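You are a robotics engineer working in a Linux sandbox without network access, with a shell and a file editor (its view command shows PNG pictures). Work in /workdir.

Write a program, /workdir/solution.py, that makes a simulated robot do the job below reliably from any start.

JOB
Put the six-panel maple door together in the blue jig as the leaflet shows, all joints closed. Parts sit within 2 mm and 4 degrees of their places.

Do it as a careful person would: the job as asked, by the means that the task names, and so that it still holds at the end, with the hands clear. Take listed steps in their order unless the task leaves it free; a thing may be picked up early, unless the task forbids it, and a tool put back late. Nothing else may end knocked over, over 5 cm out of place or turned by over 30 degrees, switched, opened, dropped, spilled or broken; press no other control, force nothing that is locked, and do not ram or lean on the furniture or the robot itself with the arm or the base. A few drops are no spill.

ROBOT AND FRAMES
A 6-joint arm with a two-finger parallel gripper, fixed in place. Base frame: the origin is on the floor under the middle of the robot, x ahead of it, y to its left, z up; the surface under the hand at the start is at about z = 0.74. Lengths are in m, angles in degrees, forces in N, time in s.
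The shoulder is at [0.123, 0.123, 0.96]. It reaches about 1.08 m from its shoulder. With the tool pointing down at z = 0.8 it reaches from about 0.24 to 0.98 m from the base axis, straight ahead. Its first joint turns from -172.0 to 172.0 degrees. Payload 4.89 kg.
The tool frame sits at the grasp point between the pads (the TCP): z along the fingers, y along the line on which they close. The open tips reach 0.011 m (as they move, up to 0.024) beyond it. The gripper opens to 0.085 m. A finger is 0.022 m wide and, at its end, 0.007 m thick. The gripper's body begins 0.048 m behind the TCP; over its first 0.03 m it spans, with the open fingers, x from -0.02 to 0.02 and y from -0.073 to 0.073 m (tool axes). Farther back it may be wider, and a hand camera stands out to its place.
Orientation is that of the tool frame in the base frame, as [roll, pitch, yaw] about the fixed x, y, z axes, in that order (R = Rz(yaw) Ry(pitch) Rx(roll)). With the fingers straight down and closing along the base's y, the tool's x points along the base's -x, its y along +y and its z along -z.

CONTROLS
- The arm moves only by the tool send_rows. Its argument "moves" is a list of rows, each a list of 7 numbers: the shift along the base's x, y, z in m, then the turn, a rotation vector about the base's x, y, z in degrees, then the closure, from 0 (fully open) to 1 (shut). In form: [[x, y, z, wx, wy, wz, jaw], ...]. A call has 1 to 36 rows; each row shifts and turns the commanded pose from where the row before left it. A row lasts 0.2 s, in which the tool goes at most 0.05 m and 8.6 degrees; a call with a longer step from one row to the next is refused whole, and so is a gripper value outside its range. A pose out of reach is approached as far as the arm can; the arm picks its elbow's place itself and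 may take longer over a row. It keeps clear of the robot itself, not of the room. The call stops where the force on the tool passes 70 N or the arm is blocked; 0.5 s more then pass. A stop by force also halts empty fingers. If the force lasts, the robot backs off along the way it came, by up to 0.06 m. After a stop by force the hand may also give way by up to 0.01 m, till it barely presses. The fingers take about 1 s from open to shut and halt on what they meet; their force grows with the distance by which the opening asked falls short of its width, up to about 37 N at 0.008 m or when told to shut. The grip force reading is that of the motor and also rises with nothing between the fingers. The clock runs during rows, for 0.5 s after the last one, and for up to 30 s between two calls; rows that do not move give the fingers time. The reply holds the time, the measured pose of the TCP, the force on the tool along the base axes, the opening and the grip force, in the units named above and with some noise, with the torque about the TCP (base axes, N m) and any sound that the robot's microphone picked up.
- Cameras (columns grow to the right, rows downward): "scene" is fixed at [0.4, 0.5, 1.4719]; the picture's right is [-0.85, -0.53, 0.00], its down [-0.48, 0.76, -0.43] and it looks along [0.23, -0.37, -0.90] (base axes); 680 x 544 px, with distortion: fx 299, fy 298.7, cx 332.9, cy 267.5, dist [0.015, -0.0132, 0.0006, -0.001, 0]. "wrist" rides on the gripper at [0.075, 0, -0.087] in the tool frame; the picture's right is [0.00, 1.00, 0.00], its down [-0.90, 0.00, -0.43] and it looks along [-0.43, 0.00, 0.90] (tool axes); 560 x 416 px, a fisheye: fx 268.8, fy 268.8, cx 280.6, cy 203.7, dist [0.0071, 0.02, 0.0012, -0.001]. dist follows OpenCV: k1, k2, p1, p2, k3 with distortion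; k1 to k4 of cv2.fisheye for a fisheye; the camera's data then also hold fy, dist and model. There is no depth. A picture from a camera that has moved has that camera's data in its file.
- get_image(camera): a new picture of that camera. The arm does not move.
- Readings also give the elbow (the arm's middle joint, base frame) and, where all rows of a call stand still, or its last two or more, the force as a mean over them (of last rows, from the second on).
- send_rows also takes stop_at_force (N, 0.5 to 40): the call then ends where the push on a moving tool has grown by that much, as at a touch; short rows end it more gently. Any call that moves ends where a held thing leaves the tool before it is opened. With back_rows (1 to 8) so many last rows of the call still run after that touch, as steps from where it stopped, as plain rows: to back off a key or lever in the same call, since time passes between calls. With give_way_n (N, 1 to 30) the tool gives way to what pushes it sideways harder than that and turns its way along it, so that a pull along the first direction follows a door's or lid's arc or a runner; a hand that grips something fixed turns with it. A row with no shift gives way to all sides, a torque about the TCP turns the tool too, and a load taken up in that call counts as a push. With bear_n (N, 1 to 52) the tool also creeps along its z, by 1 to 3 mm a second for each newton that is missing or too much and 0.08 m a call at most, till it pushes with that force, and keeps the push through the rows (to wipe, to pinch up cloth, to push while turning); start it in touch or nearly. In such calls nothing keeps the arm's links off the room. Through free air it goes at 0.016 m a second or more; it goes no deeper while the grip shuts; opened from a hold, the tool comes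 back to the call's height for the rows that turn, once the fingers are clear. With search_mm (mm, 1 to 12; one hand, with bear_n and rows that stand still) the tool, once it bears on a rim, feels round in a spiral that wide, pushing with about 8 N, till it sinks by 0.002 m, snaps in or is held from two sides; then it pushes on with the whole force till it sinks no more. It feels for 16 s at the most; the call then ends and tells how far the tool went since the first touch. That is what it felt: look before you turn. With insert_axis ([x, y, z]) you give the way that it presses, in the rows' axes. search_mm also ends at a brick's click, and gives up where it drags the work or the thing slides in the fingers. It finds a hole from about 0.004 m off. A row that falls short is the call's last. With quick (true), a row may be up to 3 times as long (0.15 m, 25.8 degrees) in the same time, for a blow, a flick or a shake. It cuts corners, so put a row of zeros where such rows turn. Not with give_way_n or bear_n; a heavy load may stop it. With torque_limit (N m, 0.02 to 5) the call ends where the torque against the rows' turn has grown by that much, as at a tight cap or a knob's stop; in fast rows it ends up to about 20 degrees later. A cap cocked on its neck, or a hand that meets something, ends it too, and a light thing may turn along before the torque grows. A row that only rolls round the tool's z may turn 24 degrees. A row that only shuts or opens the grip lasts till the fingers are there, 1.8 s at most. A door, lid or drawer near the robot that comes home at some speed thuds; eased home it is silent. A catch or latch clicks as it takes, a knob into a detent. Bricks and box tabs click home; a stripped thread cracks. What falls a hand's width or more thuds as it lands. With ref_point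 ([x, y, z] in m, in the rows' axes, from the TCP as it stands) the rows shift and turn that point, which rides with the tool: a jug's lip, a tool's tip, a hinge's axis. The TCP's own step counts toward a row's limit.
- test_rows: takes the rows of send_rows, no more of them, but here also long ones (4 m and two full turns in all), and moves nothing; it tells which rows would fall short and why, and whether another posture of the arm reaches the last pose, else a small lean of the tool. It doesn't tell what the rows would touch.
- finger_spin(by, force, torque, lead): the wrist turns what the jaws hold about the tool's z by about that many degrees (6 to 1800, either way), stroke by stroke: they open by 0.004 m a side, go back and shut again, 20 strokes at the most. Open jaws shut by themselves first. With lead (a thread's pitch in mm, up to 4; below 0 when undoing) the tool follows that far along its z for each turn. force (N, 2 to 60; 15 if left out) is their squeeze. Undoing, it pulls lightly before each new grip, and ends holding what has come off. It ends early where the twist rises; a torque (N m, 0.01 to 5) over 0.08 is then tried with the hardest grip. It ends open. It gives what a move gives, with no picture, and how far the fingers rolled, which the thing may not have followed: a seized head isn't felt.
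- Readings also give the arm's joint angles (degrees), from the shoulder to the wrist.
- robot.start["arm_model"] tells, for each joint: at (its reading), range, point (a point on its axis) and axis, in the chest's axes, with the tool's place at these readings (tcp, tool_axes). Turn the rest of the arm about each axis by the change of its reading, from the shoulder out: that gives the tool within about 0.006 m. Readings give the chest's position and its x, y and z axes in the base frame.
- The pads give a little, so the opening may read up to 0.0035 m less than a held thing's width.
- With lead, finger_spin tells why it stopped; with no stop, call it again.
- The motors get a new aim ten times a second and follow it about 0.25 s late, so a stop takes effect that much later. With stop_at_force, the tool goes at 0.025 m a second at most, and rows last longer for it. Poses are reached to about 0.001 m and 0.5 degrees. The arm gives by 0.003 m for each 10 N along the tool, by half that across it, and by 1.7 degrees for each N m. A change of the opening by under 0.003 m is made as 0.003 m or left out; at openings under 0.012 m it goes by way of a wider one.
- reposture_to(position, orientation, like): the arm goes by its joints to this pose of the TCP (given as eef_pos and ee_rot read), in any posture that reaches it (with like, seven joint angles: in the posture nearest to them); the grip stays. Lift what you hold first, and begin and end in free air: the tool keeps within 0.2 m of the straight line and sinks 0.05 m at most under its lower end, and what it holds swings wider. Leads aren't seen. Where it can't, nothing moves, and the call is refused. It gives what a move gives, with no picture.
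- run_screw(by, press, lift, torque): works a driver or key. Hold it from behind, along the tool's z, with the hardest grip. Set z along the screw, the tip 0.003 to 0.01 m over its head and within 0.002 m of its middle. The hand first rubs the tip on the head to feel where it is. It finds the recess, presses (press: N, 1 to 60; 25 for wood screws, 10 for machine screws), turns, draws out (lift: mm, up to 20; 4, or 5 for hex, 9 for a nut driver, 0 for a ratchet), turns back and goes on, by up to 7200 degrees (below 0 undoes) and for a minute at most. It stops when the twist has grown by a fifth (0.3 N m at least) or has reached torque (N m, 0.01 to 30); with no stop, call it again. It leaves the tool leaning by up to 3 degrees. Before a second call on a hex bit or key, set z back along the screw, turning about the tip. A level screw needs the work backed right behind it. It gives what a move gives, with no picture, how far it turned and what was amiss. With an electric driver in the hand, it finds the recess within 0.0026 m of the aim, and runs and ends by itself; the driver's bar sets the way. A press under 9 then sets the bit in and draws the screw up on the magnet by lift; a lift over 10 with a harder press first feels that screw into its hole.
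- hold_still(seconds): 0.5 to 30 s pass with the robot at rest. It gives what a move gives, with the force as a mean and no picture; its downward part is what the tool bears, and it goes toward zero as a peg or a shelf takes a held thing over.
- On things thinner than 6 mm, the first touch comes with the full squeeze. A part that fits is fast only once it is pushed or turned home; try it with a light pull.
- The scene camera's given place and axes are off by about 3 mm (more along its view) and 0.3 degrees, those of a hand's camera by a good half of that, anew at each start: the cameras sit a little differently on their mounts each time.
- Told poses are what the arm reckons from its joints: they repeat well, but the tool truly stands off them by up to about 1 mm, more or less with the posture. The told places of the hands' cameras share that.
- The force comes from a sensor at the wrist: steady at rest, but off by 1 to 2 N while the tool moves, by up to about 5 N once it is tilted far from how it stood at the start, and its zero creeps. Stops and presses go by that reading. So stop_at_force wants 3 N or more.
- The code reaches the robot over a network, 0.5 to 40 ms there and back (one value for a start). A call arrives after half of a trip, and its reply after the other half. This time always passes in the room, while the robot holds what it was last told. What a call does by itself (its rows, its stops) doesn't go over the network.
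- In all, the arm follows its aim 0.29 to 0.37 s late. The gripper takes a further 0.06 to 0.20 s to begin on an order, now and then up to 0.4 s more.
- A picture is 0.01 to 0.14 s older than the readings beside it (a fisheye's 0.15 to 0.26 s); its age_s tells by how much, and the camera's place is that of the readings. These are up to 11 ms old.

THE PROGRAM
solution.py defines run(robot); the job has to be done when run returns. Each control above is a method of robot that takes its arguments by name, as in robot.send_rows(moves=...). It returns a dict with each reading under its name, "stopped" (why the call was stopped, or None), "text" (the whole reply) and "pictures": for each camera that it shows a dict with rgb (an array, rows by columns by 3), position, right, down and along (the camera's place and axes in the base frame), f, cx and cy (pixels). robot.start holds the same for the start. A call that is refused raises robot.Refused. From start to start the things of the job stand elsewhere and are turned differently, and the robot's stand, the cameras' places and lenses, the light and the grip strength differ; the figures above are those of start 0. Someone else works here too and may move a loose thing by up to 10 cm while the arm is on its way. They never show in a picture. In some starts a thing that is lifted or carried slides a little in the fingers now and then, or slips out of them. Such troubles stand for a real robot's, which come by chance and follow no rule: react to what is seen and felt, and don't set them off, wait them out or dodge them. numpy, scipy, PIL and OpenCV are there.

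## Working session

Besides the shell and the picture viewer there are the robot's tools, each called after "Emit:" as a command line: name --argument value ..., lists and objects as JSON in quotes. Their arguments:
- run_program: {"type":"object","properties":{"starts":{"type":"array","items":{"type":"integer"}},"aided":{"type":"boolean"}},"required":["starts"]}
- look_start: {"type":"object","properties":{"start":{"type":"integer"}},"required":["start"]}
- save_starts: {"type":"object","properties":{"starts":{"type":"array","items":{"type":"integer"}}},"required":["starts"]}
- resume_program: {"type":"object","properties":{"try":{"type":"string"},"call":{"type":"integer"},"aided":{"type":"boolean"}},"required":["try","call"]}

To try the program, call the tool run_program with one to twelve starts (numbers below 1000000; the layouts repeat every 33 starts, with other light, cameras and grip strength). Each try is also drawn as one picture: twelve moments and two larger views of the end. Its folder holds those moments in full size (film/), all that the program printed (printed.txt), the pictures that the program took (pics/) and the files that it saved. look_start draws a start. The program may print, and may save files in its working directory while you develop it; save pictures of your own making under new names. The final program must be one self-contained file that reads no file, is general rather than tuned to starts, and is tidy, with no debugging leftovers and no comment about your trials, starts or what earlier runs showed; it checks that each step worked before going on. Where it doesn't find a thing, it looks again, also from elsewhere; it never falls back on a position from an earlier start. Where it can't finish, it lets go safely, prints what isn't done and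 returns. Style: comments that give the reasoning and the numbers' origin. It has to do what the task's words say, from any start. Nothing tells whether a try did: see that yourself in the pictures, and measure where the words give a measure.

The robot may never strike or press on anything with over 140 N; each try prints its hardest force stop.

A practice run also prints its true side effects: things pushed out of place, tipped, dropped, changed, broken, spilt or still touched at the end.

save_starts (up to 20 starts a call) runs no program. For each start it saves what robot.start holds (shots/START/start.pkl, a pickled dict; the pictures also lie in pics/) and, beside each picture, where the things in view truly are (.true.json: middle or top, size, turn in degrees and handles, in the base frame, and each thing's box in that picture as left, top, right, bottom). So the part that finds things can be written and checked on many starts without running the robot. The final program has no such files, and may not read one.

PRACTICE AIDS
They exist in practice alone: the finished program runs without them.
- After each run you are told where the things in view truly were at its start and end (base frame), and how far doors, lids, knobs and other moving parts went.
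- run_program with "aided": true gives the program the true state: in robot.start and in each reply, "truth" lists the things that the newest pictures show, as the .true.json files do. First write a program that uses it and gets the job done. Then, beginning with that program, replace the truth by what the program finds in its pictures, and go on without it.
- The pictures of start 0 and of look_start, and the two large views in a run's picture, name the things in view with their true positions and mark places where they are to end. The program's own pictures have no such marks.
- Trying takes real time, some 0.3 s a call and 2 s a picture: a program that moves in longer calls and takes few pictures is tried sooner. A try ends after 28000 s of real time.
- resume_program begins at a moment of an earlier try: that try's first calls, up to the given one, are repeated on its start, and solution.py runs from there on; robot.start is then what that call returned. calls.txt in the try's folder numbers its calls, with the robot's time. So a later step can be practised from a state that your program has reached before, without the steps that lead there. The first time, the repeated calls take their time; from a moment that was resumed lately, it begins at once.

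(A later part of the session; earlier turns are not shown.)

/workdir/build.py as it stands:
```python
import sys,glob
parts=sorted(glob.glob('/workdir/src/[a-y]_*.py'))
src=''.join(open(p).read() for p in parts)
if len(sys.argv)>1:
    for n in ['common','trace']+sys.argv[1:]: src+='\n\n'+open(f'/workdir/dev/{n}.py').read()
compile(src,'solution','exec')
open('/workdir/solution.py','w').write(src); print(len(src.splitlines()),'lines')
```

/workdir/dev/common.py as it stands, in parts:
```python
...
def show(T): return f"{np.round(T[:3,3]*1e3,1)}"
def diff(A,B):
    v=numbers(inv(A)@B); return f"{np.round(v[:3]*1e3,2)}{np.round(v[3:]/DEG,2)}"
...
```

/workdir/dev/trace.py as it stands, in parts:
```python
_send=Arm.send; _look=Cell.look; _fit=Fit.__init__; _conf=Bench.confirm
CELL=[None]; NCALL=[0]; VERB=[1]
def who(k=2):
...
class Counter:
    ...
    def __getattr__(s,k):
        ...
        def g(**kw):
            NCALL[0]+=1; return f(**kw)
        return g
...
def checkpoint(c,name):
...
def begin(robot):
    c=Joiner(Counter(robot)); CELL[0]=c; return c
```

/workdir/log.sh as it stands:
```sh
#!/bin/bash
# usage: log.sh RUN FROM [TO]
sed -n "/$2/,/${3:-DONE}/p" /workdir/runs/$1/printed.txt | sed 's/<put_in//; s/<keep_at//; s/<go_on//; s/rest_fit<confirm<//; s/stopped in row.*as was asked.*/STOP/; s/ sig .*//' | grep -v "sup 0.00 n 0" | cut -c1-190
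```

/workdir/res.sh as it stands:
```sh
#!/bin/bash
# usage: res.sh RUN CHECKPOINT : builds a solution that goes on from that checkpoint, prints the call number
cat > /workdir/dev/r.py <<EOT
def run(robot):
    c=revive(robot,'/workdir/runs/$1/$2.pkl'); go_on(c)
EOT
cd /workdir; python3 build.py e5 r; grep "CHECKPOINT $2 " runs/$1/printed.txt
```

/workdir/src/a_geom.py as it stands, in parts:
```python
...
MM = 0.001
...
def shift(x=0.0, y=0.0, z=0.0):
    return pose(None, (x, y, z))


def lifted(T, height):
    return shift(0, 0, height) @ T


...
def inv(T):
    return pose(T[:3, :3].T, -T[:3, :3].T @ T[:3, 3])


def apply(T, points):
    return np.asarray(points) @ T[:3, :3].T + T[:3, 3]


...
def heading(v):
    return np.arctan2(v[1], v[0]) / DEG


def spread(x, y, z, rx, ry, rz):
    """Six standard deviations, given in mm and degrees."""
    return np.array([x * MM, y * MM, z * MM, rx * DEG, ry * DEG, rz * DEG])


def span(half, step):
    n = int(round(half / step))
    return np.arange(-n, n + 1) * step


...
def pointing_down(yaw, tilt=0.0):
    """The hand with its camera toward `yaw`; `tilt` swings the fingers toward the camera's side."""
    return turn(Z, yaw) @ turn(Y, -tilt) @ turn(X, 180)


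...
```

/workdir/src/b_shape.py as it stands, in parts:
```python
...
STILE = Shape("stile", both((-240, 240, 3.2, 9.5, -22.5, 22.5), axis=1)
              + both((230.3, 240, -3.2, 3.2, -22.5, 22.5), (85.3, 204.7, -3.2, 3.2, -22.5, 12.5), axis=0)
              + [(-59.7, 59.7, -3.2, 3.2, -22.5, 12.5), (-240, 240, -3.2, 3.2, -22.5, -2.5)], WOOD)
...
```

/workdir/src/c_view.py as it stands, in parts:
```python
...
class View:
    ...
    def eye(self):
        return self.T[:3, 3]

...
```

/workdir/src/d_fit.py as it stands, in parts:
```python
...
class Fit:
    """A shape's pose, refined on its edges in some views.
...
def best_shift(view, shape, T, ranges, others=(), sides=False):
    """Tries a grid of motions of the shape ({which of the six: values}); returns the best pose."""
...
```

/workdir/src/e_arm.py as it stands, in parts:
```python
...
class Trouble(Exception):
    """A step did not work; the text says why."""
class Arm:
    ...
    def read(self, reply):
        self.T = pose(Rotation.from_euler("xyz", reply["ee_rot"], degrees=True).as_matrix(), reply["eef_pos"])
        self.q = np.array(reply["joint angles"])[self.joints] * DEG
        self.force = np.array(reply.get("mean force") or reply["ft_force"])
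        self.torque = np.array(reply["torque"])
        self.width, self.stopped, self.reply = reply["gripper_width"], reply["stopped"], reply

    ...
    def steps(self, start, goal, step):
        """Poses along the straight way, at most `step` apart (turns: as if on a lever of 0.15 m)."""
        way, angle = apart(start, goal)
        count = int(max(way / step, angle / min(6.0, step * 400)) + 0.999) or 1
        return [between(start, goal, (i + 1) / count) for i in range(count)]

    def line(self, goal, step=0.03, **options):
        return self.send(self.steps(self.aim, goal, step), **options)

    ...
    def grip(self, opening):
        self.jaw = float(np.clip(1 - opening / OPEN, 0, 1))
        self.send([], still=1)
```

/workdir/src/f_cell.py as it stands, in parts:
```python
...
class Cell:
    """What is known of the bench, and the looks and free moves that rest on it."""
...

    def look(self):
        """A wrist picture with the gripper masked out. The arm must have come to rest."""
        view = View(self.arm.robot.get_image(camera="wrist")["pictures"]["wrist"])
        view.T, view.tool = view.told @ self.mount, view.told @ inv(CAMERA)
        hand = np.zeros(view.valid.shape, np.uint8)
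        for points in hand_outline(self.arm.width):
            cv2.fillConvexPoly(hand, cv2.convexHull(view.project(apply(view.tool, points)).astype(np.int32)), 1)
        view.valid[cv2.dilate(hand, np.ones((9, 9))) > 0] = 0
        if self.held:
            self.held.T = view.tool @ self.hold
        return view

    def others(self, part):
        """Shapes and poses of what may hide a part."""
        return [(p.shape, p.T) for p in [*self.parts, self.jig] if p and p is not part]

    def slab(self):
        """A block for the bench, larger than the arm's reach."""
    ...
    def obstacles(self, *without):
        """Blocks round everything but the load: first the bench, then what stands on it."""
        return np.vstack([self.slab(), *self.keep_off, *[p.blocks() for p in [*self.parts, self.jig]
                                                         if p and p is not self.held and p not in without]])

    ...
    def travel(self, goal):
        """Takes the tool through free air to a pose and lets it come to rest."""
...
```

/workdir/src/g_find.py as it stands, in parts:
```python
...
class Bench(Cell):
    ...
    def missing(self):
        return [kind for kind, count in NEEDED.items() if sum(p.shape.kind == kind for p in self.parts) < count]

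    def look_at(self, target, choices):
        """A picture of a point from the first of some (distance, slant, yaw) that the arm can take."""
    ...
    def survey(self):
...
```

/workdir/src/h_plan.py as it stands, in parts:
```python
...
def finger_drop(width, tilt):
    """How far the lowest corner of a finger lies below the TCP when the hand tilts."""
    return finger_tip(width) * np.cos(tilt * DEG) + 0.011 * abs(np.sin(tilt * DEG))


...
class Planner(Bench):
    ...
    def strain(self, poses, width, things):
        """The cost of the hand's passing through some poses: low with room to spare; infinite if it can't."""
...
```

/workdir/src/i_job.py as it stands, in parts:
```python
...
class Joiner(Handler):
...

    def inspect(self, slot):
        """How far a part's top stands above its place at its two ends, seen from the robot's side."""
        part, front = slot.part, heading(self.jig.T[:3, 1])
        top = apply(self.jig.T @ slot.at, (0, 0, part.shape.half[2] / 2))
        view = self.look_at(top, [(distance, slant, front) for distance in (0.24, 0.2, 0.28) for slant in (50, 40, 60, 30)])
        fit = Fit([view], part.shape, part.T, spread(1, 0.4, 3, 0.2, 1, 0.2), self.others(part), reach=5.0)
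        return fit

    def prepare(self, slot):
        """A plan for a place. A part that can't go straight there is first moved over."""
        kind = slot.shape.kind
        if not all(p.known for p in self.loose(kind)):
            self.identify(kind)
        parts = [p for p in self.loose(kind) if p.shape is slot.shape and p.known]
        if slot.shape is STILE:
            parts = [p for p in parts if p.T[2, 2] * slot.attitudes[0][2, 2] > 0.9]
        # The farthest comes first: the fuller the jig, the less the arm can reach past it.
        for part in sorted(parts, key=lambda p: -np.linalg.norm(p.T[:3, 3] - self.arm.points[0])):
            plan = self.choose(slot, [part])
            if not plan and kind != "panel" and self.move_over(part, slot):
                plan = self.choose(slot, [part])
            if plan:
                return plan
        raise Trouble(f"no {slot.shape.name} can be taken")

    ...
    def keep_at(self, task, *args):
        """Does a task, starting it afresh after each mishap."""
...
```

View /workdir/runs/020_start0/film.png

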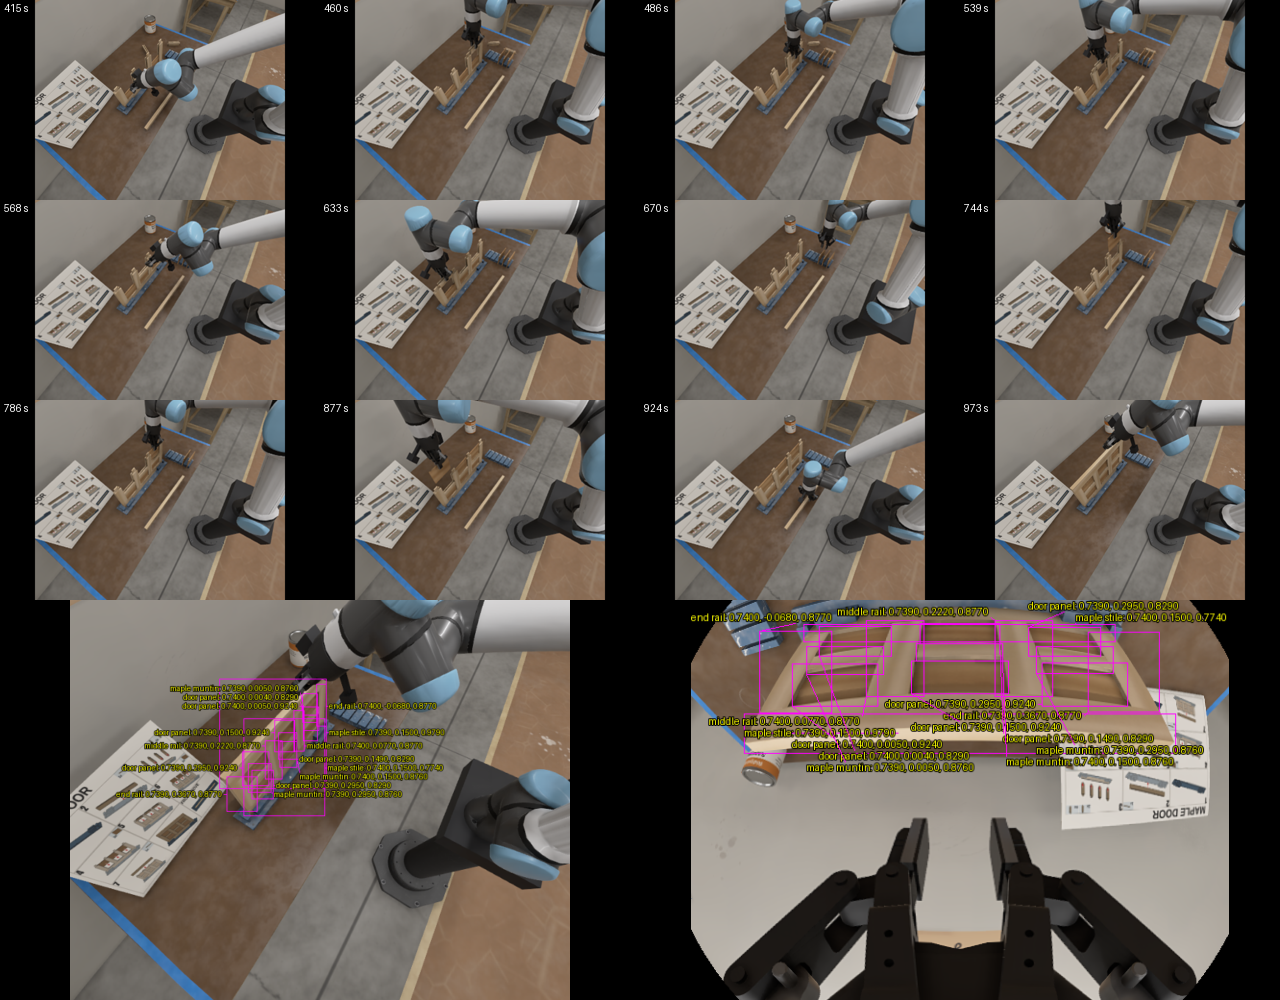

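```bash
cd /workdir; ./log.sh 020_start0 "CHECKPOINT c12" | grep -v way_round; ls runs/020_start0
```

```text
CHECKPOINT c12 call 418 clock 802.0
== upper panel
   [419] pick err [ 0.  -0.8 -0.3] F [-1.2 -0.2 -0.6] Tq [ 0.  -0.2  0.1] w 24.0  
   [421] fit check<pick<pu panel [ 0.03 -0.17 -0.18][ 0.   -0.   -0.12] sup 0.88 n 55
   [422] pick err [ 0.1 -0.1 -0.1] F [-0.7  0.3 -0.2] Tq [-0.08 -0.05  0.02] w 24.0  
   [423] fit check<pick<pu panel [-0.03  0.53 -0.13][-0.  -0.  -0.5] sup 0.78 n 49
   [423] fit check<pick<pu panel [-0.03  0.53 -0.13][-0.  -0.  -0.5] sup 0.78 n 49
   [424] pick err [-0.3 -0.3 -0.7] F [-0.4  0.4 -0. ] Tq [-0.07 -0.07  0.02] w 24.0  
   [425] pick err [-0.3 -0.3 -0.7] F [-0.5  0.3  0.1] Tq [-0.05 -0.06  0.02] w 5.6  
   [426] carry<pick<go_o err [ 0.2 -0.2 -0.2] part [-365.1  167.1  110.2] F [-0.6  0.5 -1.1] Tq [-0.05 -0.13  0.  ] w 5.6  
   [428] carry<insert<go err [-0.   0.1 -0.7] part [ -0.3   0.8 290.2] F [-1.1 -0.5 -0.4] Tq [ 0.07 -0.16  0.02] w 5.6  
   [429] fit check_hold<insert<keep_ panel [-0.39  0.1  -0.1 ][-0.03  0.1  -0.25] sup 0.43 n 35
   [429] fit target<insert<g middle rail [-0.22 -0.01  0.03][ 0.03  0.01 -0.01] sup 0.80 n 57
   [430] aim_with<insert err [-0.5  0.1 -0.8] part [ -0.7   0.8 287.1] F [-0.5 -0.2 -0.4] Tq [ 0.05 -0.08  0.02] w 5.6  
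   [431] go<lower<insert err [-0.4  0.1 -0.9] part [ -0.6   0.8 285. ] F [-0.4 -0.1 -0.3] Tq [ 0.01 -0.08  0.02] w 5.6  
   [435] go<lower<insert err [-0.5  0.2 -0.2] part [ -0.7   0.9 261.7] F [-0.1  0.1 -0.8] Tq [-0.04 -0.05  0.01] w 5.6  
   [439] go<lower<insert err [-0.4 -0.3 -1.3] part [ -0.6   0.4 194.9] F [-0.6  0.4 -0.4] Tq [-0.08 -0.13  0.01] w 5.6  
   [443] go<lower<insert err [ 0.3  0.  -1.2] part [  0.1   0.7 185.7] F [-0.6 -0.  -0.2] Tq [-0.02 -0.09  0.01] w 5.6  
   [444] go<lower<insert err [ 0.2 -0.5  4.4] part [ -0.    0.2 184.3] F [-0.3  0.   0.8] Tq [-0.02 -0.06  0.01] w 5.6 STOP
   [445] let_go<insert err [0. 0. 0.] part [ -0.    0.2 184.3] F [-0.4 -0.1  0.1] Tq [-0.03 -0.07  0.01] w 20.0  
   [446] let_go<insert<g err [ 0.2 -0.  -0.4] F [-0.8  0.4 -0.5] Tq [-0.06 -0.13  0.  ] w 20.0  
   [448] fit inspect panel [ 0.23 -0.04 -0.48][0.02 0.41 0.01] sup 1.00 n 62
CHECKPOINT c13 call 448 clock 855.9
== upper panel
   [449] pick err [ 0.5 -0.1 -0.8] F [-0.9 -0.2 -0.2] Tq [ 0.06 -0.17  0.07] w 24.0  
   [451] fit check<pick<pu panel [-0.04 -0.37 -0.22][ 0.   -0.   -0.07] sup 0.84 n 53
   [451] fit check<pick<pu panel [-0.04 -0.37 -0.22][ 0.   -0.   -0.07] sup 0.84 n 53
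   [452] pick err [ 0.6 -0.4 -0.3] F [-0.5  0.  -0.1] Tq [-0.03 -0.05  0.02] w 24.0  
   [453] fit check<pick<pu panel [-0.02  0.77 -0.03][-0.    0.   -0.68] sup 0.74 n 46
   [453] fit check<pick<pu panel [-0.02  0.77 -0.03][-0.    0.   -0.68] sup 0.74 n 46
   [454] pick err [ 0.4 -0.3 -0.2] F [-0.4  0.3  0.3] Tq [-0.04 -0.07  0.  ] w 24.0  
   [455] pick err [ 0.4 -0.3 -0.2] F [-0.2  0.4  0.2] Tq [-0.06 -0.03  0.01] w 5.6  
   [456] carry<pick<go_o err [ 0.6 -0.1 -0.4] part [-364.9  207.2  109.5] F [-0.3  0.5 -0.7] Tq [-0.04 -0.06  0.  ] w 5.6  
   [459] carry<insert<go err [0.3 0.  0.5] part [145.1   0.7 291.4] F [-0.5  0.1 -0.8] Tq [-0.01 -0.06  0.01] w 5.6  
   [460] fit check_hold<insert<keep_ panel [-0.42  0.2   0.01][ 0.02  0.12 -0.38] sup 0.67 n 43
   [460] fit target<insert<g end rail [ 0.1  -0.08 -0.04][ 0.01 -0.   -0.01] sup 0.88 n 51
   [461] aim_with<insert err [-0.3  0.2  0.5] part [144.3   0.9 288.4] F [-0.8  0.2 -0.5] Tq [-0.05 -0.12  0.02] w 5.6  
   [462] aim_with<insert err [-0.3  0.7  0.6] part [145.1   1.4 288.5] F [-0.5  0.2 -0.5] Tq [-0.02 -0.07  0.02] w 5.6  
   [463] go<lower<insert err [0.1 0.3 0.8] part [145.5   1.  286.7] F [-0.7  0.4 -0.2] Tq [-0.06 -0.15  0.01] w 5.6  
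   [467] go<lower<insert err [ 0.2 -0.1  0.6] part [145.6   0.6 262.5] F [-0.9  0.3 -0.5] Tq [-0.03 -0.15  0.02] w 5.6  
   [471] go<lower<insert err [0.7 0.1 0.1] part [146.1   0.8 196.3] F [-0.5  0.1 -0. ] Tq [-0.01 -0.08  0.  ] w 5.6  
   [475] go<lower<insert err [ 0.7  0.  -0.2] part [146.1   0.7 186.7] F [-0.8  0.4 -0.1] Tq [-0.08 -0.11  0.02] w 5.6  
   [476] go<lower<insert err [ 0.4 -0.2  4.3] part [146.1   0.4 184.2] F [-1.7  0.4  6.6] Tq [-0.05 -0.17  0.03] w 5.6 STOP
   [477] let_go<insert err [0. 0. 0.] part [146.1   0.4 184.2] F [-0.9  0.2  0.3] Tq [-0.04 -0.13  0.04] w 20.0  
   [478] let_go<insert<g err [-0.3 -0.1 -0.4] F [-0.1  0.3 -1. ] Tq [-0.05 -0.03 -0.01] w 20.0  
   [480] fit inspect panel [ 0.55 -0.06 -0.63][0.02 0.22 0.01] sup 0.91 n 57
CHECKPOINT c14 call 480 clock 913.5
== top stile
   [482] fit check<pick<pu stile [-0.14  0.16  0.24][-0.   -0.    0.06] sup 1.00 n 252
   [483] pick err [-0.5 -0.3 -0.6] F [-0.2  0.2  0.2] Tq [-0.03 -0.05  0.01] w 36.9  
   [485] fit check<pick<pu stile [ 0.    0.51 -0.02][0.   0.   0.03] sup 0.98 n 131
   [486] pick err [ 0.2  0.3 -0.3] F [-0.3 -0.2 -0.2] Tq [-0.02 -0.1   0.02] w 36.9  
   [487] fit check<pick<pu stile [ 0.   -0.13  0.12][0.   0.   0.01] sup 0.95 n 103
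   [488] pick err [-0.4  0.3 -0.6] F [-0.2  0.3  0.5] Tq [-0.05 -0.06  0.01] w 36.9  
   [489] pick err [-0.4  0.2 -0.6] F [-0.2  0.2  0.5] Tq [-0.06 -0.01  0.01] w 18.8  
   [490] carry<pick<go_o err [ 0.2  0.1 -0.9] part [ 44.6 220.   82.1] F [-0.2  0.6 -2.8] Tq [-0.07 -0.02  0.01] w 18.8  
   [492] carry<insert<go err [-0.  -0.6 -0.7] part [ -0.2   0.1 270.9] F [-0.6  0.1 -2.6] Tq [-0.04 -0.11  0.02] w 18.8  
   [493] fit check_hold<insert<keep_ stile [-0.    0.03  0.07][ 0.02 -0.1   0.05] sup 0.86 n 43
   [494] aim_with<insert err [-0.2 -0.4 -0.6] part [ -0.4   0.3 268. ] F [-0.4 -0.2 -2.6] Tq [ 0.03 -0.04  0.01] w 18.8  
   [495] go<lower<insert err [-0.2 -0.6 -0.6] part [ -0.4   0.1 266. ] F [-0.6  0.  -2.4] Tq [-0.03 -0.1   0.01] w 18.8  
   [498] carry<insert<go err [-0.2 -1.  -1. ] part [ -0.4  -0.3 270.6] F [-0.7  0.4 -3.1] Tq [-0.09 -0.09 -0.01] w 18.8  
   [499] fit check_hold<insert<keep_ stile [ 0.   -0.    0.03][-0.    0.05 -0.  ] sup 0.86 n 43
   [500] aim_with<insert err [-0.3 -0.9 -1. ] part [ -0.5  -0.2 267.6] F [-0.2  0.1 -2.9] Tq [-0.   -0.04  0.01] w 18.8  
   [501] aim_with<insert err [-0.3 -0.5 -0.6] part [ -0.1   0.9 268. ] F [-0.1  0.  -2.8] Tq [ 0.03  0.01 -0.  ] w 18.8  
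   [502] go<lower<insert err [-0.5 -0.5 -0.9] part [ -0.3   0.9 265.7] F [-0.4 -0.4 -2.3] Tq [ 0.04 -0.07  0.01] w 18.8  
   [506] go<lower<insert err [ 0.  -0.8 -0.8] part [  0.2   0.6 255.8] F [-0.3 -0.1 -2.5] Tq [ 0.02 -0.08  0.01] w 18.8  
   [513] go<lower<insert err [-0.3 -0.8 -0.8] part [ -0.1   0.6 241.8] F [-0.4 -0.2 -2.8] Tq [ 0.01 -0.1   0.01] w 18.8  
   [514] go<lower<insert err [-0.2 -0.6  3.7] part [  0.    0.7 239.3] F [-0.1 -0.2 -2.2] Tq [-0.   -0.06  0.01] w 18.8 STOP
   [515] let_go<insert err [0. 0. 0.] part [  0.    0.7 239.3] F [-0.4 -0.1 -0.5] Tq [-0.   -0.07  0.01] w 32.4  
   [516] let_go<insert<g err [0.  0.2 0.6] F [-0.7  0.1 -0.7] Tq [-0.01 -0.1   0.01] w 32.4  
   [518] fit inspect stile [ 0.13 -0.12  0.58][-0.14 -0.04 -0.1 ] sup 0.58 n 235
DONE
c12.pkl
c13.pkl
c14.pkl
calls.txt
film
film.png
pics
printed.txt
solution.py
z429_check_hold.png
z448_inspect.png
z460_check_hold.png
z480_inspect.png
z493_check_hold.png
z499_check_hold.png
z518_inspect.png
```

```bash
cd /workdir && python3 - <<'E'
p='src/i_job.py'; s=open(p).read()
a=s.index('    def inspect(self, slot):'); b=s.index('    def prepare(self, slot):')
s=s[:a]+'''    def proud(self, slot):
        """How far a fitted part stands above its place at its two ends; None if it isn't seen there."""
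        part, front = slot.part, heading(self.jig.T[:3, 1])
        home = self.jig.T @ slot.at
        for distances in ((0.24, 0.2, 0.28), (0.3, 0.34)):
            view = self.look_at(apply(home, (0, 0, part.shape.half[2] / 2)),
                                [(distance, slant, front) for distance in distances for slant in (50, 40, 60, 30)])
            if view is None:
                continue
            others, prior = self.others(part), spread(1, 0.4, 3, 0.2, 1, 0.2)
            fit = Fit([view], part.shape, part.T, prior, others, reach=4.0)
            if fit.support < 0.5:
                ranges = {2: span(0.012, 1.5 * MM), 4: span(0.009, 1.5 * MM) / part.shape.half[0]}
                fit = Fit([view], part.shape, best_shift(view, part.shape, part.T, ranges, others), prior, others)
            if fit.support >= 0.5:
                ends = np.outer([-1, 1], X) * part.shape.half
                return apply(inv(home) @ fit.T @ inv(slot.attitude), ends)[:, 2]
        return None

    def press(self, slot, x):
        """Pushes a fitted part down with the shut fingers at a point along it. Returns its height there."""
        arm, half = self.arm, slot.shape.half
        arm.grip(0)
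        things = self.obstacles(slot.part)[1:]
        top = self.jig.T @ slot.at @ shift(x, 0, half[2] + (0.024 if slot.shape.kind == "rail" else 0))
        for tilt, yaw in itertools.product((0, 15, 30, 40), (90, 0, 180, -90)):
            touch = top @ shift(0, 0, finger_drop(0, tilt)) @ pointing_down(yaw, tilt)
            if self.strain([lifted(touch, up) for up in (-0.002, 0.02, 0.04)], 0, things) < 4:
                self.travel(lifted(touch, 0.04))
                arm.line(lifted(touch, 0.014), step=0.01)
                arm.line(lifted(touch, -0.006), step=0.002, still=1, stop_at_force=15)
                height = (arm.T - touch)[2, 3]
                arm.line(lifted(arm.aim, 0.04), step=0.015, still=1)
                return height
        return None

    def inspect(self, slot):
        """Looks whether a part is home, and presses on an end that is not."""
        for _ in range(3):
            ends = self.proud(slot)
            print("   ends", ends if ends is None else ends * 1e3)
            if ends is None:
                raise Trouble(f"the {slot.name} is not in its place")
            if ends.max() < 1.5 * MM:
                return
            height = self.press(slot, slot.shape.half[0] * (2 * ends.argmax() - 1) * (0.9 if slot.shape is STILE else 0.3))
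            print("   pressed", height)
        raise Trouble(f"the {slot.name} stands proud")

'''+s[b:]
s+='''
    def build(self):
        self.keep_at(self.survey)
        for step in self.steps:
            if step is self.steps[1]:
                self.keep_at(self.fetch_muntins)
            for slot in step:
                self.keep_at(self.put_in, slot)
'''
open(p,'w').write(s)
E
cat >> dev/common.py <<'E'
import builtins
_LOG=open('trace.txt','w',buffering=1)
def print(*a,**k):
    builtins.print(*a,file=_LOG,**k)
    if a and isinstance(a[0],str) and not a[0].startswith((' ','==','CHECKPOINT')): builtins.print(*a,**k)
E
python3 - <<'E'
p='/workdir/dev/trace.py'; s=open(p).read()
s=s.replace("NCALL[0]+=1; return f(**kw)","NCALL[0]+=1; r=f(**kw); LAST[0]=r\n            if k=='get_image' and 'truth' in r: print(f'   [{NCALL[0]}] TRUTH',json.dumps([[t['name'],t['centre'],t['yaw'],t['tilt']] for t in r['truth']]))\n            if k!='get_image' and r.get('stopped') and 'as was asked' not in r['stopped']: print(f'   [{NCALL[0]}] TEXT',r['text'][:700].replace('\\n',' | '))\n            return r")
s=s.replace("CELL=[None];","CELL=[None]; LAST=[None];")
s+='''
def look(self):
    v=_look(self); r=LAST[0]
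    if 'truth' in r:
        for p in self.parts:
            ts=[t for t in r['truth'] if t['name'].split()[-1]==p.shape.kind]
            if p is self.held and ts:
                t=min(ts,key=lambda t:np.linalg.norm(np.array(t['centre'])-p.T[:3,3]))
                print(f'   [{NCALL[0]}] held truth-mine (door)',np.round(self.jig.T[:3,:3].T@(np.array(t['centre'])-p.T[:3,3])*1e3,1),t['yaw'],t['tilt'])
        for t in r['truth']:
            ps=[p for p in self.parts if p.shape.kind==t['name'].split()[-1]]
            if ps and not self.missing():
                d=min((np.array(t['centre'])-p.T[:3,3] for p in ps),key=np.linalg.norm)
                if np.linalg.norm(d)>0.004: print(f'   [{NCALL[0]}] OFF',t['name'],t['centre'],t['yaw'],t['tilt'],np.round(d*1e3))
    return v
Cell.look=look
'''
open(p,'w').write(s)
E
cat > dev/e5.py <<'E'
def go_on(c):
    for i,slot in enumerate(s for step in c.steps for s in step):
        if slot.part: continue
        checkpoint(c,f'c{i}'); print('==',slot.name)
        if i==1: c.keep_at(c.fetch_muntins)
        c.keep_at(c.put_in,slot)
    print('DONE')
def guarded(f):
    try: f()
    except Exception as e:
        import traceback; traceback.print_exc(file=_LOG); print('FAILED',repr(e),'at call',NCALL[0])
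def run(robot):
    def f():
        c=begin(robot); c.survey(); print('   missing',c.missing(),'mount',diff(np.eye(4),c.mount),show(c.jig.T))
        go_on(c)
    guarded(f)
E
sed -i 's/printed.txt/trace.txt/' log.sh res.sh; sed -i 's/go_on(c)$/guarded(lambda: go_on(c))/' res.sh; sed -i 's/grep -v "sup 0.00 n 0"/grep -v "sup 0.00 n 0" | grep -v "] TRUTH"/' log.sh; python3 build.py e5
```

```text
1584 lines
```

Emit:
run_program --starts '[1,2,3,4,5,6]' --aided true

```text
start 1: the program ran to its end; ended at 646 s after 370 calls; force stops 0; side effects: none; picture: runs/021_start1/film.png
truly, at the start (base frame, m): maple stile middle [0.656, 0.145, 0.762], turned 95.0 degrees; maple stile middle [0.556, 0.14, 0.762], turned -88.0 degrees; end rail middle [0.585, 0.594, 0.749], turned -8.0 degrees; middle rail middle [0.676, 0.593, 0.749], turned -2.0 degrees; middle rail middle [0.745, 0.565, 0.749], turned 0.0 degrees; end rail middle [0.826, 0.596, 0.749], turned -12.0 degrees; door panel middle [0.575, -0.2, 0.79], turned -101.0 degrees; door panel middle [0.615, -0.208, 0.79], turned -101.0 degrees; door panel middle [0.654, -0.215, 0.79], turned -101.0 degrees; door panel middle [0.693, -0.223, 0.79], turned -101.0 degrees; door panel middle [0.733, -0.23, 0.79], turned -101.0 degrees; door panel middle [0.772, -0.238, 0.79], turned -101.0 degrees; maple muntin middle [0.976, 0.016, 0.755], turned 66.0 degrees; maple muntin middle [0.65, -0.379, 0.755], turned -124.0 degrees; maple muntin middle [0.939, -0.284, 0.755], turned 130.0 degrees; panel holder middle [0.674, -0.219, 0.752], turned -101.0 degrees
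truly, at the end (base frame, m): maple stile middle [0.79, 0.15, 0.774], turned 90.0 degrees; maple stile middle [0.556, 0.14, 0.762], turned -88.0 degrees; end rail middle [0.79, 0.368, 0.877], turned -90.0 degrees; middle rail middle [0.79, 0.223, 0.877], turned 90.0 degrees; middle rail middle [0.79, 0.077, 0.877], turned 90.0 degrees; end rail middle [0.79, -0.068, 0.877], turned 90.0 degrees; door panel middle [0.575, -0.2, 0.79], turned -101.0 degrees; door panel middle [0.615, -0.208, 0.79], turned -101.0 degrees; door panel middle [0.654, -0.215, 0.79], turned -101.0 degrees; door panel middle [0.79, 0.296, 0.829], turned -90.0 degrees; door panel middle [0.79, 0.15, 0.829], turned -90.0 degrees; door panel middle [0.79, 0.004, 0.829], turned -90.0 degrees; maple muntin middle [0.976, 0.016, 0.755], turned 66.0 degrees; maple muntin middle [0.65, -0.379, 0.755], turned -124.0 degrees; maple muntin middle [0.902, -0.321, 0.755], turned 129.0 degrees; panel holder middle [0.674, -0.219, 0.752], turned -101.0 degrees
the arm was stopped: stopped in row 8: the held thing left the tool; the commanded pose is now the measured one; trying again
the left end rail is not in its place; trying again
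the left end rail is not in its place; trying again
the left end rail is not in its place; trying again
a muntin is not where it was; trying again
a muntin is not where it was; trying again
a muntin is not where it was; trying again
a muntin is not where it was; trying again
a muntin is not where it was; trying again
a muntin is not where it was; trying again
a muntin is not where it was; trying again
a muntin is not where it was; trying again
FAILED Trouble('too many mishaps') at call 370

start 2: the program ran to its end; ended at 966 s after 559 calls; force stops 0; side effects: none; picture: runs/021_start2/film.png
truly, at the start (base frame, m): maple stile middle [0.653, 0.191, 0.762], turned -91.0 degrees; maple stile middle [0.559, 0.229, 0.762], turned -86.0 degrees; end rail middle [0.556, 0.701, 0.749], turned 4.0 degrees; middle rail middle [0.646, 0.65, 0.749], turned 10.0 degrees; middle rail middle [0.75, 0.648, 0.749], turned 5.0 degrees; end rail middle [0.847, 0.685, 0.749], turned -9.0 degrees; door panel middle [0.565, -0.12, 0.79], turned -98.0 degrees; door panel middle [0.605, -0.125, 0.79], turned -98.0 degrees; door panel middle [0.645, -0.13, 0.79], turned -98.0 degrees; door panel middle [0.684, -0.135, 0.79], turned -98.0 degrees; door panel middle [0.724, -0.14, 0.79], turned -98.0 degrees; door panel middle [0.764, -0.146, 0.79], turned -98.0 degrees; maple muntin middle [0.625, -0.294, 0.755], turned 59.0 degrees; maple muntin middle [0.846, -0.251, 0.755], turned 171.0 degrees; maple muntin middle [1.074, 0.141, 0.755], turned 150.0 degrees; panel holder middle [0.664, -0.133, 0.752], turned -98.0 degrees
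truly, at the end (base frame, m): maple stile middle [0.79, 0.251, 0.774], turned -90.0 degrees; maple stile middle [0.789, 0.251, 0.979], turned -90.0 degrees; end rail middle [0.789, 0.468, 0.877], turned -90.0 degrees; middle rail middle [0.789, 0.323, 0.877], turned 90.0 degrees; middle rail middle [0.79, 0.178, 0.877], turned 90.0 degrees; end rail middle [0.79, 0.033, 0.877], turned 90.0 degrees; door panel middle [0.789, 0.396, 0.924], turned -90.0 degrees; door panel middle [0.789, 0.251, 0.924], turned -90.0 degrees; door panel middle [0.789, 0.106, 0.924], turned -90.0 degrees; door panel middle [0.79, 0.396, 0.829], turned -90.0 degrees; door panel middle [0.789, 0.251, 0.829], turned -90.0 degrees; door panel middle [0.79, 0.106, 0.829], turned -90.0 degrees; maple muntin middle [0.789, 0.251, 0.876], turned 90.0 degrees; maple muntin middle [0.789, 0.106, 0.876], turned 90.0 degrees; maple muntin middle [0.789, 0.396, 0.876], turned 90.0 degrees
a muntin is not where it was; trying again
DONE

start 3: the program ran to its end; ended at 1054 s after 587 calls; force stops 0; side effects: none; picture: runs/021_start3/film.png
truly, at the start (base frame, m): maple stile middle [0.671, 0.239, 0.762], turned -90.0 degrees; maple stile middle [0.605, 0.302, 0.762], turned -83.0 degrees; end rail middle [0.585, 0.704, 0.749], turned -11.0 degrees; middle rail middle [0.672, 0.665, 0.749], turned 2.0 degrees; middle rail middle [0.742, 0.687, 0.749], turned -4.0 degrees; end rail middle [0.838, 0.656, 0.749], turned 14.0 degrees; door panel middle [0.607, -0.078, 0.79], turned -103.0 degrees; door panel middle [0.646, -0.087, 0.79], turned -103.0 degrees; door panel middle [0.685, -0.096, 0.79], turned -103.0 degrees; door panel middle [0.724, -0.105, 0.79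], turned -103.0 degrees; door panel middle [0.763, -0.114, 0.79], turned -103.0 degrees; door panel middle [0.802, -0.123, 0.79], turned -103.0 degrees; maple muntin middle [0.997, 0.129, 0.755], turned -14.0 degrees; maple muntin middle [0.583, -0.286, 0.755], turned 136.0 degrees; maple muntin middle [0.819, -0.298, 0.755], turned 49.0 degrees
truly, at the end (base frame, m): maple stile middle [0.79, 0.25, 0.774], turned -90.0 degrees; maple stile middle [0.79, 0.25, 0.979], turned -90.0 degrees; end rail middle [0.791, 0.467, 0.877], turned -90.0 degrees; middle rail middle [0.791, 0.322, 0.877], turned 90.0 degrees; middle rail middle [0.79, 0.177, 0.877], turned 90.0 degrees; end rail middle [0.79, 0.032, 0.877], turned 90.0 degrees; door panel middle [0.791, 0.394, 0.924], turned -90.0 degrees; door panel middle [0.791, 0.25, 0.924], turned -90.0 degrees; door panel middle [0.79, 0.105, 0.924], turned -90.0 degrees; door panel middle [0.79, 0.395, 0.829], turned -90.0 degrees; door panel middle [0.79, 0.249, 0.829], turned 90.0 degrees; door panel middle [0.79, 0.104, 0.829], turned -90.0 degrees; maple muntin middle [0.791, 0.249, 0.876], turned 90.0 degrees; maple muntin middle [0.791, 0.395, 0.876], turned -90.0 degrees; maple muntin middle [0.791, 0.105, 0.876], turned 90.0 degrees
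the left end rail is not in its place; trying again
a panel has been moved; trying again
DONE

start 4: the program ran to its end; ended at 540 s after 302 calls; force stops 0; side effects: none; picture: runs/021_start4/film.png
truly, at the start (base frame, m): maple stile middle [0.539, 0.159, 0.762], turned -93.0 degrees; maple stile middle [0.474, 0.153, 0.762], turned -87.0 degrees; end rail middle [0.475, 0.552, 0.749], turned 7.0 degrees; middle rail middle [0.562, 0.54, 0.749], turned -8.0 degrees; middle rail middle [0.641, 0.567, 0.749], turned 1.0 degrees; end rail middle [0.72, 0.556, 0.749], turned 8.0 degrees; door panel middle [0.49, -0.202, 0.79], turned -105.0 degrees; door panel middle [0.529, -0.212, 0.79], turned -105.0 degrees; door panel middle [0.568, -0.222, 0.79], turned -105.0 degrees; door panel middle [0.607, -0.232, 0.79], turned -105.0 degrees; door panel middle [0.645, -0.242, 0.79], turned -105.0 degrees; door panel middle [0.684, -0.252, 0.79], turned -105.0 degrees; maple muntin middle [0.872, -0.153, 0.755], turned -121.0 degrees; maple muntin middle [0.61, -0.398, 0.755], turned -165.0 degrees; maple muntin middle [0.72, -0.436, 0.755], turned -72.0 degrees; panel holder middle [0.587, -0.227, 0.752], turned -105.0 degrees
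truly, at the end (base frame, m): maple stile middle [0.69, 0.15, 0.774], turned -90.0 degrees; maple stile middle [0.474, 0.153, 0.762], turned -87.0 degrees; end rail middle [0.69, 0.368, 0.877], turned -90.0 degrees; middle rail middle [0.69, 0.223, 0.877], turned 90.0 degrees; middle rail middle [0.69, 0.078, 0.877], turned 90.0 degrees; end rail middle [0.69, -0.068, 0.877], turned 90.0 degrees; door panel middle [0.49, -0.202, 0.79], turned -105.0 degrees; door panel middle [0.529, -0.212, 0.79], turned -105.0 degrees; door panel middle [0.568, -0.222, 0.79], turned -105.0 degrees; door panel middle [0.69, 0.296, 0.829], turned -90.0 degrees; door panel middle [0.69, 0.151, 0.829], turned -90.0 degrees; door panel middle [0.69, 0.005, 0.829], turned -90.0 degrees; maple muntin middle [0.691, 0.005, 0.876], turned -90.0 degrees; maple muntin middle [0.61, -0.398, 0.755], turned -165.0 degrees; maple muntin middle [0.72, -0.436, 0.755], turned -72.0 degrees; panel holder middle [0.587, -0.227, 0.752], turned -105.0 degrees
a muntin is not where it was; trying again
the muntin is not in its place; trying again
the muntin is not in its place; trying again
the muntin is not in its place; trying again
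the muntin is not in its place; trying again
the muntin is not in its place; trying again
the muntin is not in its place; trying again
the muntin is not in its place; trying again
FAILED Trouble('too many mishaps') at call 302

start 5: the program ran to its end; ended at 973 s after 571 calls; force stops 0; side effects: none; picture: runs/021_start5/film.png
truly, at the start (base frame, m): maple stile middle [0.655, 0.277, 0.762], turned 90.0 degrees; maple stile middle [0.587, 0.24, 0.762], turned -82.0 degrees; end rail middle [0.584, 0.685, 0.749], turned 5.0 degrees; middle rail middle [0.672, 0.647, 0.749], turned -7.0 degrees; middle rail middle [0.762, 0.669, 0.749], turned -5.0 degrees; end rail middle [0.85, 0.69, 0.749], turned -5.0 degrees; door panel middle [0.565, -0.113, 0.79], turned -87.0 degrees; door panel middle [0.605, -0.11, 0.79], turned -87.0 degrees; door panel middle [0.645, -0.108, 0.79], turned -87.0 degrees; door panel middle [0.685, -0.106, 0.79], turned -87.0 degrees; door panel middle [0.725, -0.103, 0.79], turned -87.0 degrees; door panel middle [0.765, -0.101, 0.79], turned -87.0 degrees; maple muntin middle [0.94, 0.063, 0.755], turned 155.0 degrees; maple muntin middle [0.615, -0.245, 0.755], turned -103.0 degrees; maple muntin middle [0.829, -0.29, 0.755], turned 134.0 degrees; panel holder middle [0.665, -0.107, 0.752], turned -87.0 degrees
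truly, at the end (base frame, m): maple stile middle [0.79, 0.25, 0.774], turned 90.0 degrees; maple stile middle [0.79, 0.25, 0.979], turned -90.0 degrees; end rail middle [0.79, 0.468, 0.877], turned -90.0 degrees; middle rail middle [0.79, 0.323, 0.877], turned 90.0 degrees; middle rail middle [0.79, 0.178, 0.877], turned 90.0 degrees; end rail middle [0.789, 0.033, 0.877], turned 90.0 degrees; door panel middle [0.79, 0.396, 0.924], turned -90.0 degrees; door panel middle [0.79, 0.251, 0.924], turned -90.0 degrees; door panel middle [0.79, 0.105, 0.924], turned -90.0 degrees; door panel middle [0.79, 0.396, 0.829], turned -90.0 degrees; door panel middle [0.79, 0.25, 0.829], turned -90.0 degrees; door panel middle [0.79, 0.105, 0.829], turned -90.0 degrees; maple muntin middle [0.789, 0.105, 0.876], turned 90.0 degrees; maple muntin middle [0.79, 0.396, 0.876], turned -90.0 degrees; maple muntin middle [0.79, 0.25, 0.876], turned 90.0 degrees
the left end rail is not in its place; trying again
the arm was stopped: stopped in row 8: the held thing left the tool; the commanded pose is now the measured one; trying again
DONE

start 6: the program ran to its end; ended at 885 s after 488 calls; force stops 0; side effects: none; picture: runs/021_start6/film.png
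truly, at the start (base frame, m): maple stile middle [0.576, 0.148, 0.762], turned 79.0 degrees; maple stile middle [0.445, 0.119, 0.762], turned -88.0 degrees; end rail middle [0.474, 0.512, 0.749], turned 2.0 degrees; middle rail middle [0.568, 0.53, 0.749], turned 2.0 degrees; middle rail middle [0.641, 0.507, 0.749], turned 2.0 degrees; end rail middle [0.723, 0.546, 0.749], turned -10.0 degrees; door panel middle [0.516, -0.21, 0.79], turned -118.0 degrees; door panel middle [0.551, -0.229, 0.79], turned -118.0 degrees; door panel middle [0.586, -0.248, 0.79], turned -118.0 degrees; door panel middle [0.622, -0.267, 0.79], turned -118.0 degrees; door panel middle [0.657, -0.286, 0.79], turned -118.0 degrees; door panel middle [0.692, -0.304, 0.79], turned -118.0 degrees; maple muntin middle [0.889, -0.095, 0.755], turned 75.0 degrees; maple muntin middle [0.923, -0.228, 0.755], turned -179.0 degrees; maple muntin middle [0.794, -0.432, 0.755], turned 164.0 degrees
truly, at the end (base frame, m): maple stile middle [0.69, 0.1, 0.774], turned 90.0 degrees; maple stile middle [0.69, 0.1, 0.979], turned -90.0 degrees; end rail middle [0.69, 0.318, 0.877], turned -90.0 degrees; middle rail middle [0.69, 0.172, 0.877], turned -90.0 degrees; middle rail middle [0.69, 0.027, 0.877], turned 90.0 degrees; end rail middle [0.69, -0.118, 0.877], turned 90.0 degrees; door panel middle [0.69, 0.246, 0.924], turned -90.0 degrees; door panel middle [0.69, 0.1, 0.924], turned -90.0 degrees; door panel middle [0.69, -0.044, 0.924], turned -90.0 degrees; door panel middle [0.69, 0.246, 0.829], turned -90.0 degrees; door panel middle [0.69, 0.1, 0.829], turned -90.0 degrees; door panel middle [0.69, -0.045, 0.829], turned -90.0 degrees; maple muntin middle [0.69, 0.245, 0.876], turned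 90.0 degrees; maple muntin middle [0.69, -0.045, 0.876], turned -90.0 degrees; maple muntin middle [0.69, 0.1, 0.876], turned 90.0 degrees
DONE
```

```bash
cd /workdir; for s in 1 2 3 4 5 6; do echo "--- $s"; grep -E "OFF|TEXT|trying|pressed|ends None" runs/021_start$s/trace.txt | cut -c1-420 | awk '!/OFF/ || !seen[$3$4$5$6$7]++' | head -30; done
```

```text
--- 1
   [108] OFF middle rail [0.791, 0.077, 0.904] 90.0 1 [ 0. -1. -5.]
   [115] OFF middle rail [0.791, 0.078, 0.905] 90.0 1 [ 1.  0. -5.]
   [139] TEXT clock: 242.3 | eef_pos: [0.6737, 0.5725, 0.8271] | ee_rot: [-180.0, -44.9, 87.7] | ft_force: [1.3, 0.3, -1.2] | mean force: [1.3, 0.35, -0.95] | torque: [0.07, 0.08, 0.2] | gripper_width: 0.0324 | finger_force: 1.2 | joint angles: [22.9, 51.7, 0.0, 80.6, 155.3, 50.3, 123.6] | elbow: [0.365, 0.1361, 1.2231] | joints allow a turn about the tool's z of: [50.0, -290.0] | chest position: [-0.0, 0.0001, 0.96]
the arm was stopped: stopped in row 8: the held thing left the tool; the commanded pose is now the measured one; trying again
   ends None
the left end rail is not in its place; trying again
   ends None
the left end rail is not in its place; trying again
   ends None
the left end rail is not in its place; trying again
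   [250] OFF door panel [0.79, 0.146, 1.028] -90.0 5 [ 0. -4. -4.]
   [330] OFF maple muntin [0.902, -0.321, 0.755] 129.0 0 [-38. -37.  -1.]
a muntin is not where it was; trying again
a muntin is not where it was; trying again
a muntin is not where it was; trying again
a muntin is not where it was; trying again
a muntin is not where it was; trying again
a muntin is not where it was; trying again
a muntin is not where it was; trying again
a muntin is not where it was; trying again
--- 2
a muntin is not where it was; trying again
--- 3
   [27] OFF door panel [0.646, -0.087, 0.79] -103.0 0 [-2. -7. -0.]
   ends None
the left end rail is not in its place; trying again
a panel has been moved; trying again
--- 4
a muntin is not where it was; trying again
   ends None
the muntin is not in its place; trying again
   ends None
the muntin is not in its place; trying again
   ends None
the muntin is not in its place; trying again
   ends None
the muntin is not in its place; trying again
   ends None
the muntin is not in its place; trying again
   ends None
the muntin is not in its place; trying again
   ends None
the muntin is not in its place; trying again
--- 5
   ends None
the left end rail is not in its place; trying again
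   [538] TEXT clock: 922.1 | eef_pos: [0.587, 0.2409, 0.8421] | ee_rot: [179.9, 0.2, 97.8] | ft_force: [-0.4, 0.5, 0.0] | mean force: [-0.03, 0.25, 0.03] | torque: [-0.09, -0.06, -0.05] | gripper_width: 0.0 | finger_force: 20.7 | joint angles: [11.3, 24.1, 0.0, 108.1, 132.3, 90.2, 93.5] | elbow: [0.2288, 0.0408, 1.3482] | joints allow a turn about the tool's z of: [80.0, -260.0] | chest position: [0.0, 0.0, 0.9601] |
the arm was stopped: stopped in row 8: the held thing left the tool; the commanded pose is now the measured one; trying again
--- 6
```

```bash
cd /workdir && for s in 1 2 3 4 5 6; do echo "--- $s"; grep -E "held truth" runs/021_start$s/trace.txt | sed 's/held truth-mine (door)//' | tr -d '\n' | sed 's/  */ /g' | cut -c1-900; echo;  grep -E "^   ends" runs/021_start$s/trace.txt | sed 's/ends//' | tr -d '\n'| sed 's/  */ /g'; echo; done
```

```text
--- 1
 [41] [-1. 0.9 -1. ] 90.0 0 [68] [-0.6 -0.6 -0.9] 90.0 0 [95] [-1.1 -1.5 -1.6] 90.0 0 [108] [-0.6 -0.3 -4.9] 90.0 1 [115] [ 0.4 -0.7 -4.6] 90.0 1 [152] [-0.4 -1. -2. ] 91.0 0 [179] [-1.9 -0.8 -1.2] -90.0 179 [219] [-0.7 -0.2 -0.8] -90.0 0 [250] [-3.9 -0.2 -3.8] -90.0 5 [300] [-0.5 -0.3 -0.9] -90.0 0

 [-0.5 0.35] [-1.28 -1.25] [-0.53 -0.56] [-0.25 -0.44] None None None [0.74 0.64] [-0.73 -0.2 ] [-0.07 0.35] [-0.03 -0.02]
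--- 2
 [40] [-0.5 -0.5 0.1] -90.0 0 [51] [-0. -0.4 0. ] -89.0 0 [56] [-0. 0.1 0.1] -89.0 0 [61] [-0.3 -0. 0.1] -90.0 0 [98] [ 0.3 -0.3 0.3] 121.0 0 [117] [ 0.3 0.3 -0.1] 90.0 1 [144] [-0.3 -0.5 0.4] 90.0 0 [172] [-0.1 -0.8 -0.4] 90.0 0 [198] [ 0.3 -0.2 -0.2] 34.0 90 [214] [ 0.4 -0.9 -0. ] -90.0 180 [242] [ 0.6 -0.4 -0.4] -90.0 0 [271] [ 0.2 -0.6 -0.6] -90.0 0 [300] [ 0.4 -0.6 -0.6] -90.0 0 [331] [-0.5 -0.2 -0.1] 90.0 0 [372] [ 0.1 -0.5 -0.7] 90.0 0 [407] [-0.2 -1. -0.3] 90.0 0 [445] [ 0.5 -0.4 -0.5] -90.0 0 [475] [ 0.1 -0.7 -0.3] -90.0 0 [507] [ 0.4 -0.3 -0.7] -90.0 0 [540] [ 0.2 -0.2 -0.4] -90.0 180

 [-0.68 -0.09] [-1.04 -0.99] [-1.15 -0.99] [-0.68 -0.66] [-1.22 -1.14] [-0.97 -0.55] [-0.46 -0.88] [-0.63 -0.64] [-0.96 -0.38] [-0.53 -0.3 ] [ 0.1 -0.7] [-0.33 -0.01] [ 0.33 -0.26] [-0.14 -0.45] [-0.39 -0.69]
--- 3
 [38] [ 1. 0.6 -0.4] -90.0 0 [65] [ 0.6 1.1 -0.3] -43.0 0 [84] [ 0.6 0.8 -0.3] 14.0 89 [99] [ 0.7 -0.2 -1.3] 90.0 0 [128] [ 0.3 0.7 -1.3] 90.0 0 [154] [-0.1 0.6 -1.3] 90.0 0 [179] [ 1.1 0.5 -0.6] 19.0 90 [196] [0.5 0. 0.4] -90.0 180 [229] [-2.1 0.8 -0.8] -90.0 0 [288] [-0.7 0.3 -1.1] 90.0 0 [318] [ 1.1 0.7 -0.4] -90.0 0 [349] [ 1.4 0.7 -0.9] 90.0 0 [393] [-0.5 -0. 0.2] 90.0 0 [428] [-0.5 0.5 -0.3] -90.0 0 [471] [ 0.9 0.6 -0.6] -90.0 0 [505] [ 1.4 0.3 -0.7] -90.0 0 [536] [ 1.4 0.2 -0.5] -90.0 0 [569] [ 1.4 1. -0.4] -90.0 179

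 [-0.1 -0.05] [-0.62 -0.55] [-0.82 -0.86] [-0.12 -0.31] None [-0.25 0.06] [-0.35 -1.03] [-0.82 -1.12] [-1.07 -0.57] [0.78 0.04] [ 0.37 -0.15] [-0.13 -0.64] [ 0.36 -0.62] [ 0.06 -0.64] [-0.11 -0.31] [ 0. -0.66]
--- 4
 [39] [-1.4 0. 0.7] -90.0 0 [67] [-1. -2.6 -1.6] 90.0 1 [95] [0.1 0.6 1.4] 90.0 0 [123] [-0.6 -0. 0.6] 90.0 0 [149] [-0.5 -0.2 0.5] -90.0 180 [175] [-2.4 -0.1 -1.5] -90.0 2 [207] [-0.4 0.1 0. ] -90.0 0 [240] [-1.4 0.5 0.8] -90.0 0 [279] [-0.9 -0. -0.7] -90.0 0

 [-0.67 -0.11] [-0.11 -0.32] [-0.35 -0.37] [-0.75 -0.95] [-1.01 -1.17] [-1.41 -0.58] [-0.56 -0.34] [-0.84 -0.9 ] None None None None None None None
--- 5
 [43] [-1.3 -0.3 1.1] 90.0 0 [76] [-0.4 -0.2 1. ] 90.0 0 [104] [-0.3 -0.7 1.7] 90.0 0 [132] [-0.2 -0.6 1.8] 90.0 0 [164] [-0.5 -0.1 0.8] 35.0 90 [180] [-0.3 0.2 0.4] -90.0 180 [210] [-1.5 0.3 0.9] -90.0 0 [241] [-3.4 0.5 -2.1] -90.0 4 [286] [-0.4 -0.1 1.3] -90.0 0 [315] [-1.2 -0.1 0.9] 89.0 0 [358] [-0.9 0.5 -0.5] 90.0 2 [398] [-0.8 0.5 1.4] -90.0 0 [445] [-1.4 0.5 1.1] -90.0 0 [477] [-0.8 0.3 1.2] -90.0 0 [507] [-0.5 -0. 1.3] -90.0 0 [553] [-0.9 0.4 1.9] -90.0 180

 [ 0.02 -0.51] [-0.45 -0.44] [-0.34 -0.4 ] [-0.84 -1.02] None [-0.52 -0.51] [-0.43 -0.82] [-0.41 -0.19] [-0.26 -0.53] [-0.37 0.12] [0.09 0.04] [-0.1 -0.16] [0.16 0.38] [-0.17 -0.36] [-0.34 -0.41] [-0.24 -0.1 ]
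--- 6
 [42] [-0.1 -0.1 0.3] 90.0 0 [69] [-0.7 -0. 0.7] 90.0 0 [96] [-0.7 0.4 0.5] 90.0 0 [123] [-0.4 -0.5 0.8] -90.0 180 [150] [-0.5 -0.5 0.7] -90.0 180 [176] [-0.1 0.3 0.5] -90.0 0 [208] [-0.6 0. 0.4] -90.0 0 [238] [-0.6 -0.4 -0.3] -90.0 1 [267] [ 0. -0.1 0.8] -90.0 1 [306] [-0.5 0.4 0.3] 90.0 0 [341] [-0.4 -0.4 0.5] 90.0 0 [375] [-0.5 -0.4 -0.2] -90.0 0 [406] [-0.2 0.1 0.3] -90.0 0 [436] [ 0.4 0.4 -0.3] -90.0 0 [470] [ 0.1 -0.2 -0.4] -90.0 180

 [-0.43 -0.69] [-1.26 -1.25] [-0.97 -0.92] [-0.6 -0.62] [-0.06 -0.22] [-0.54 -0.91] [-0.39 -0.15] [-0.47 -0.53] [ 0.05 -0.2 ] [ 0.41 -0.17] [ 0.15 -0.21] [-0.12 -0.87] [ 0.1 -0.42] [-0.31 -0.12] [-0.8 -0.67]
```

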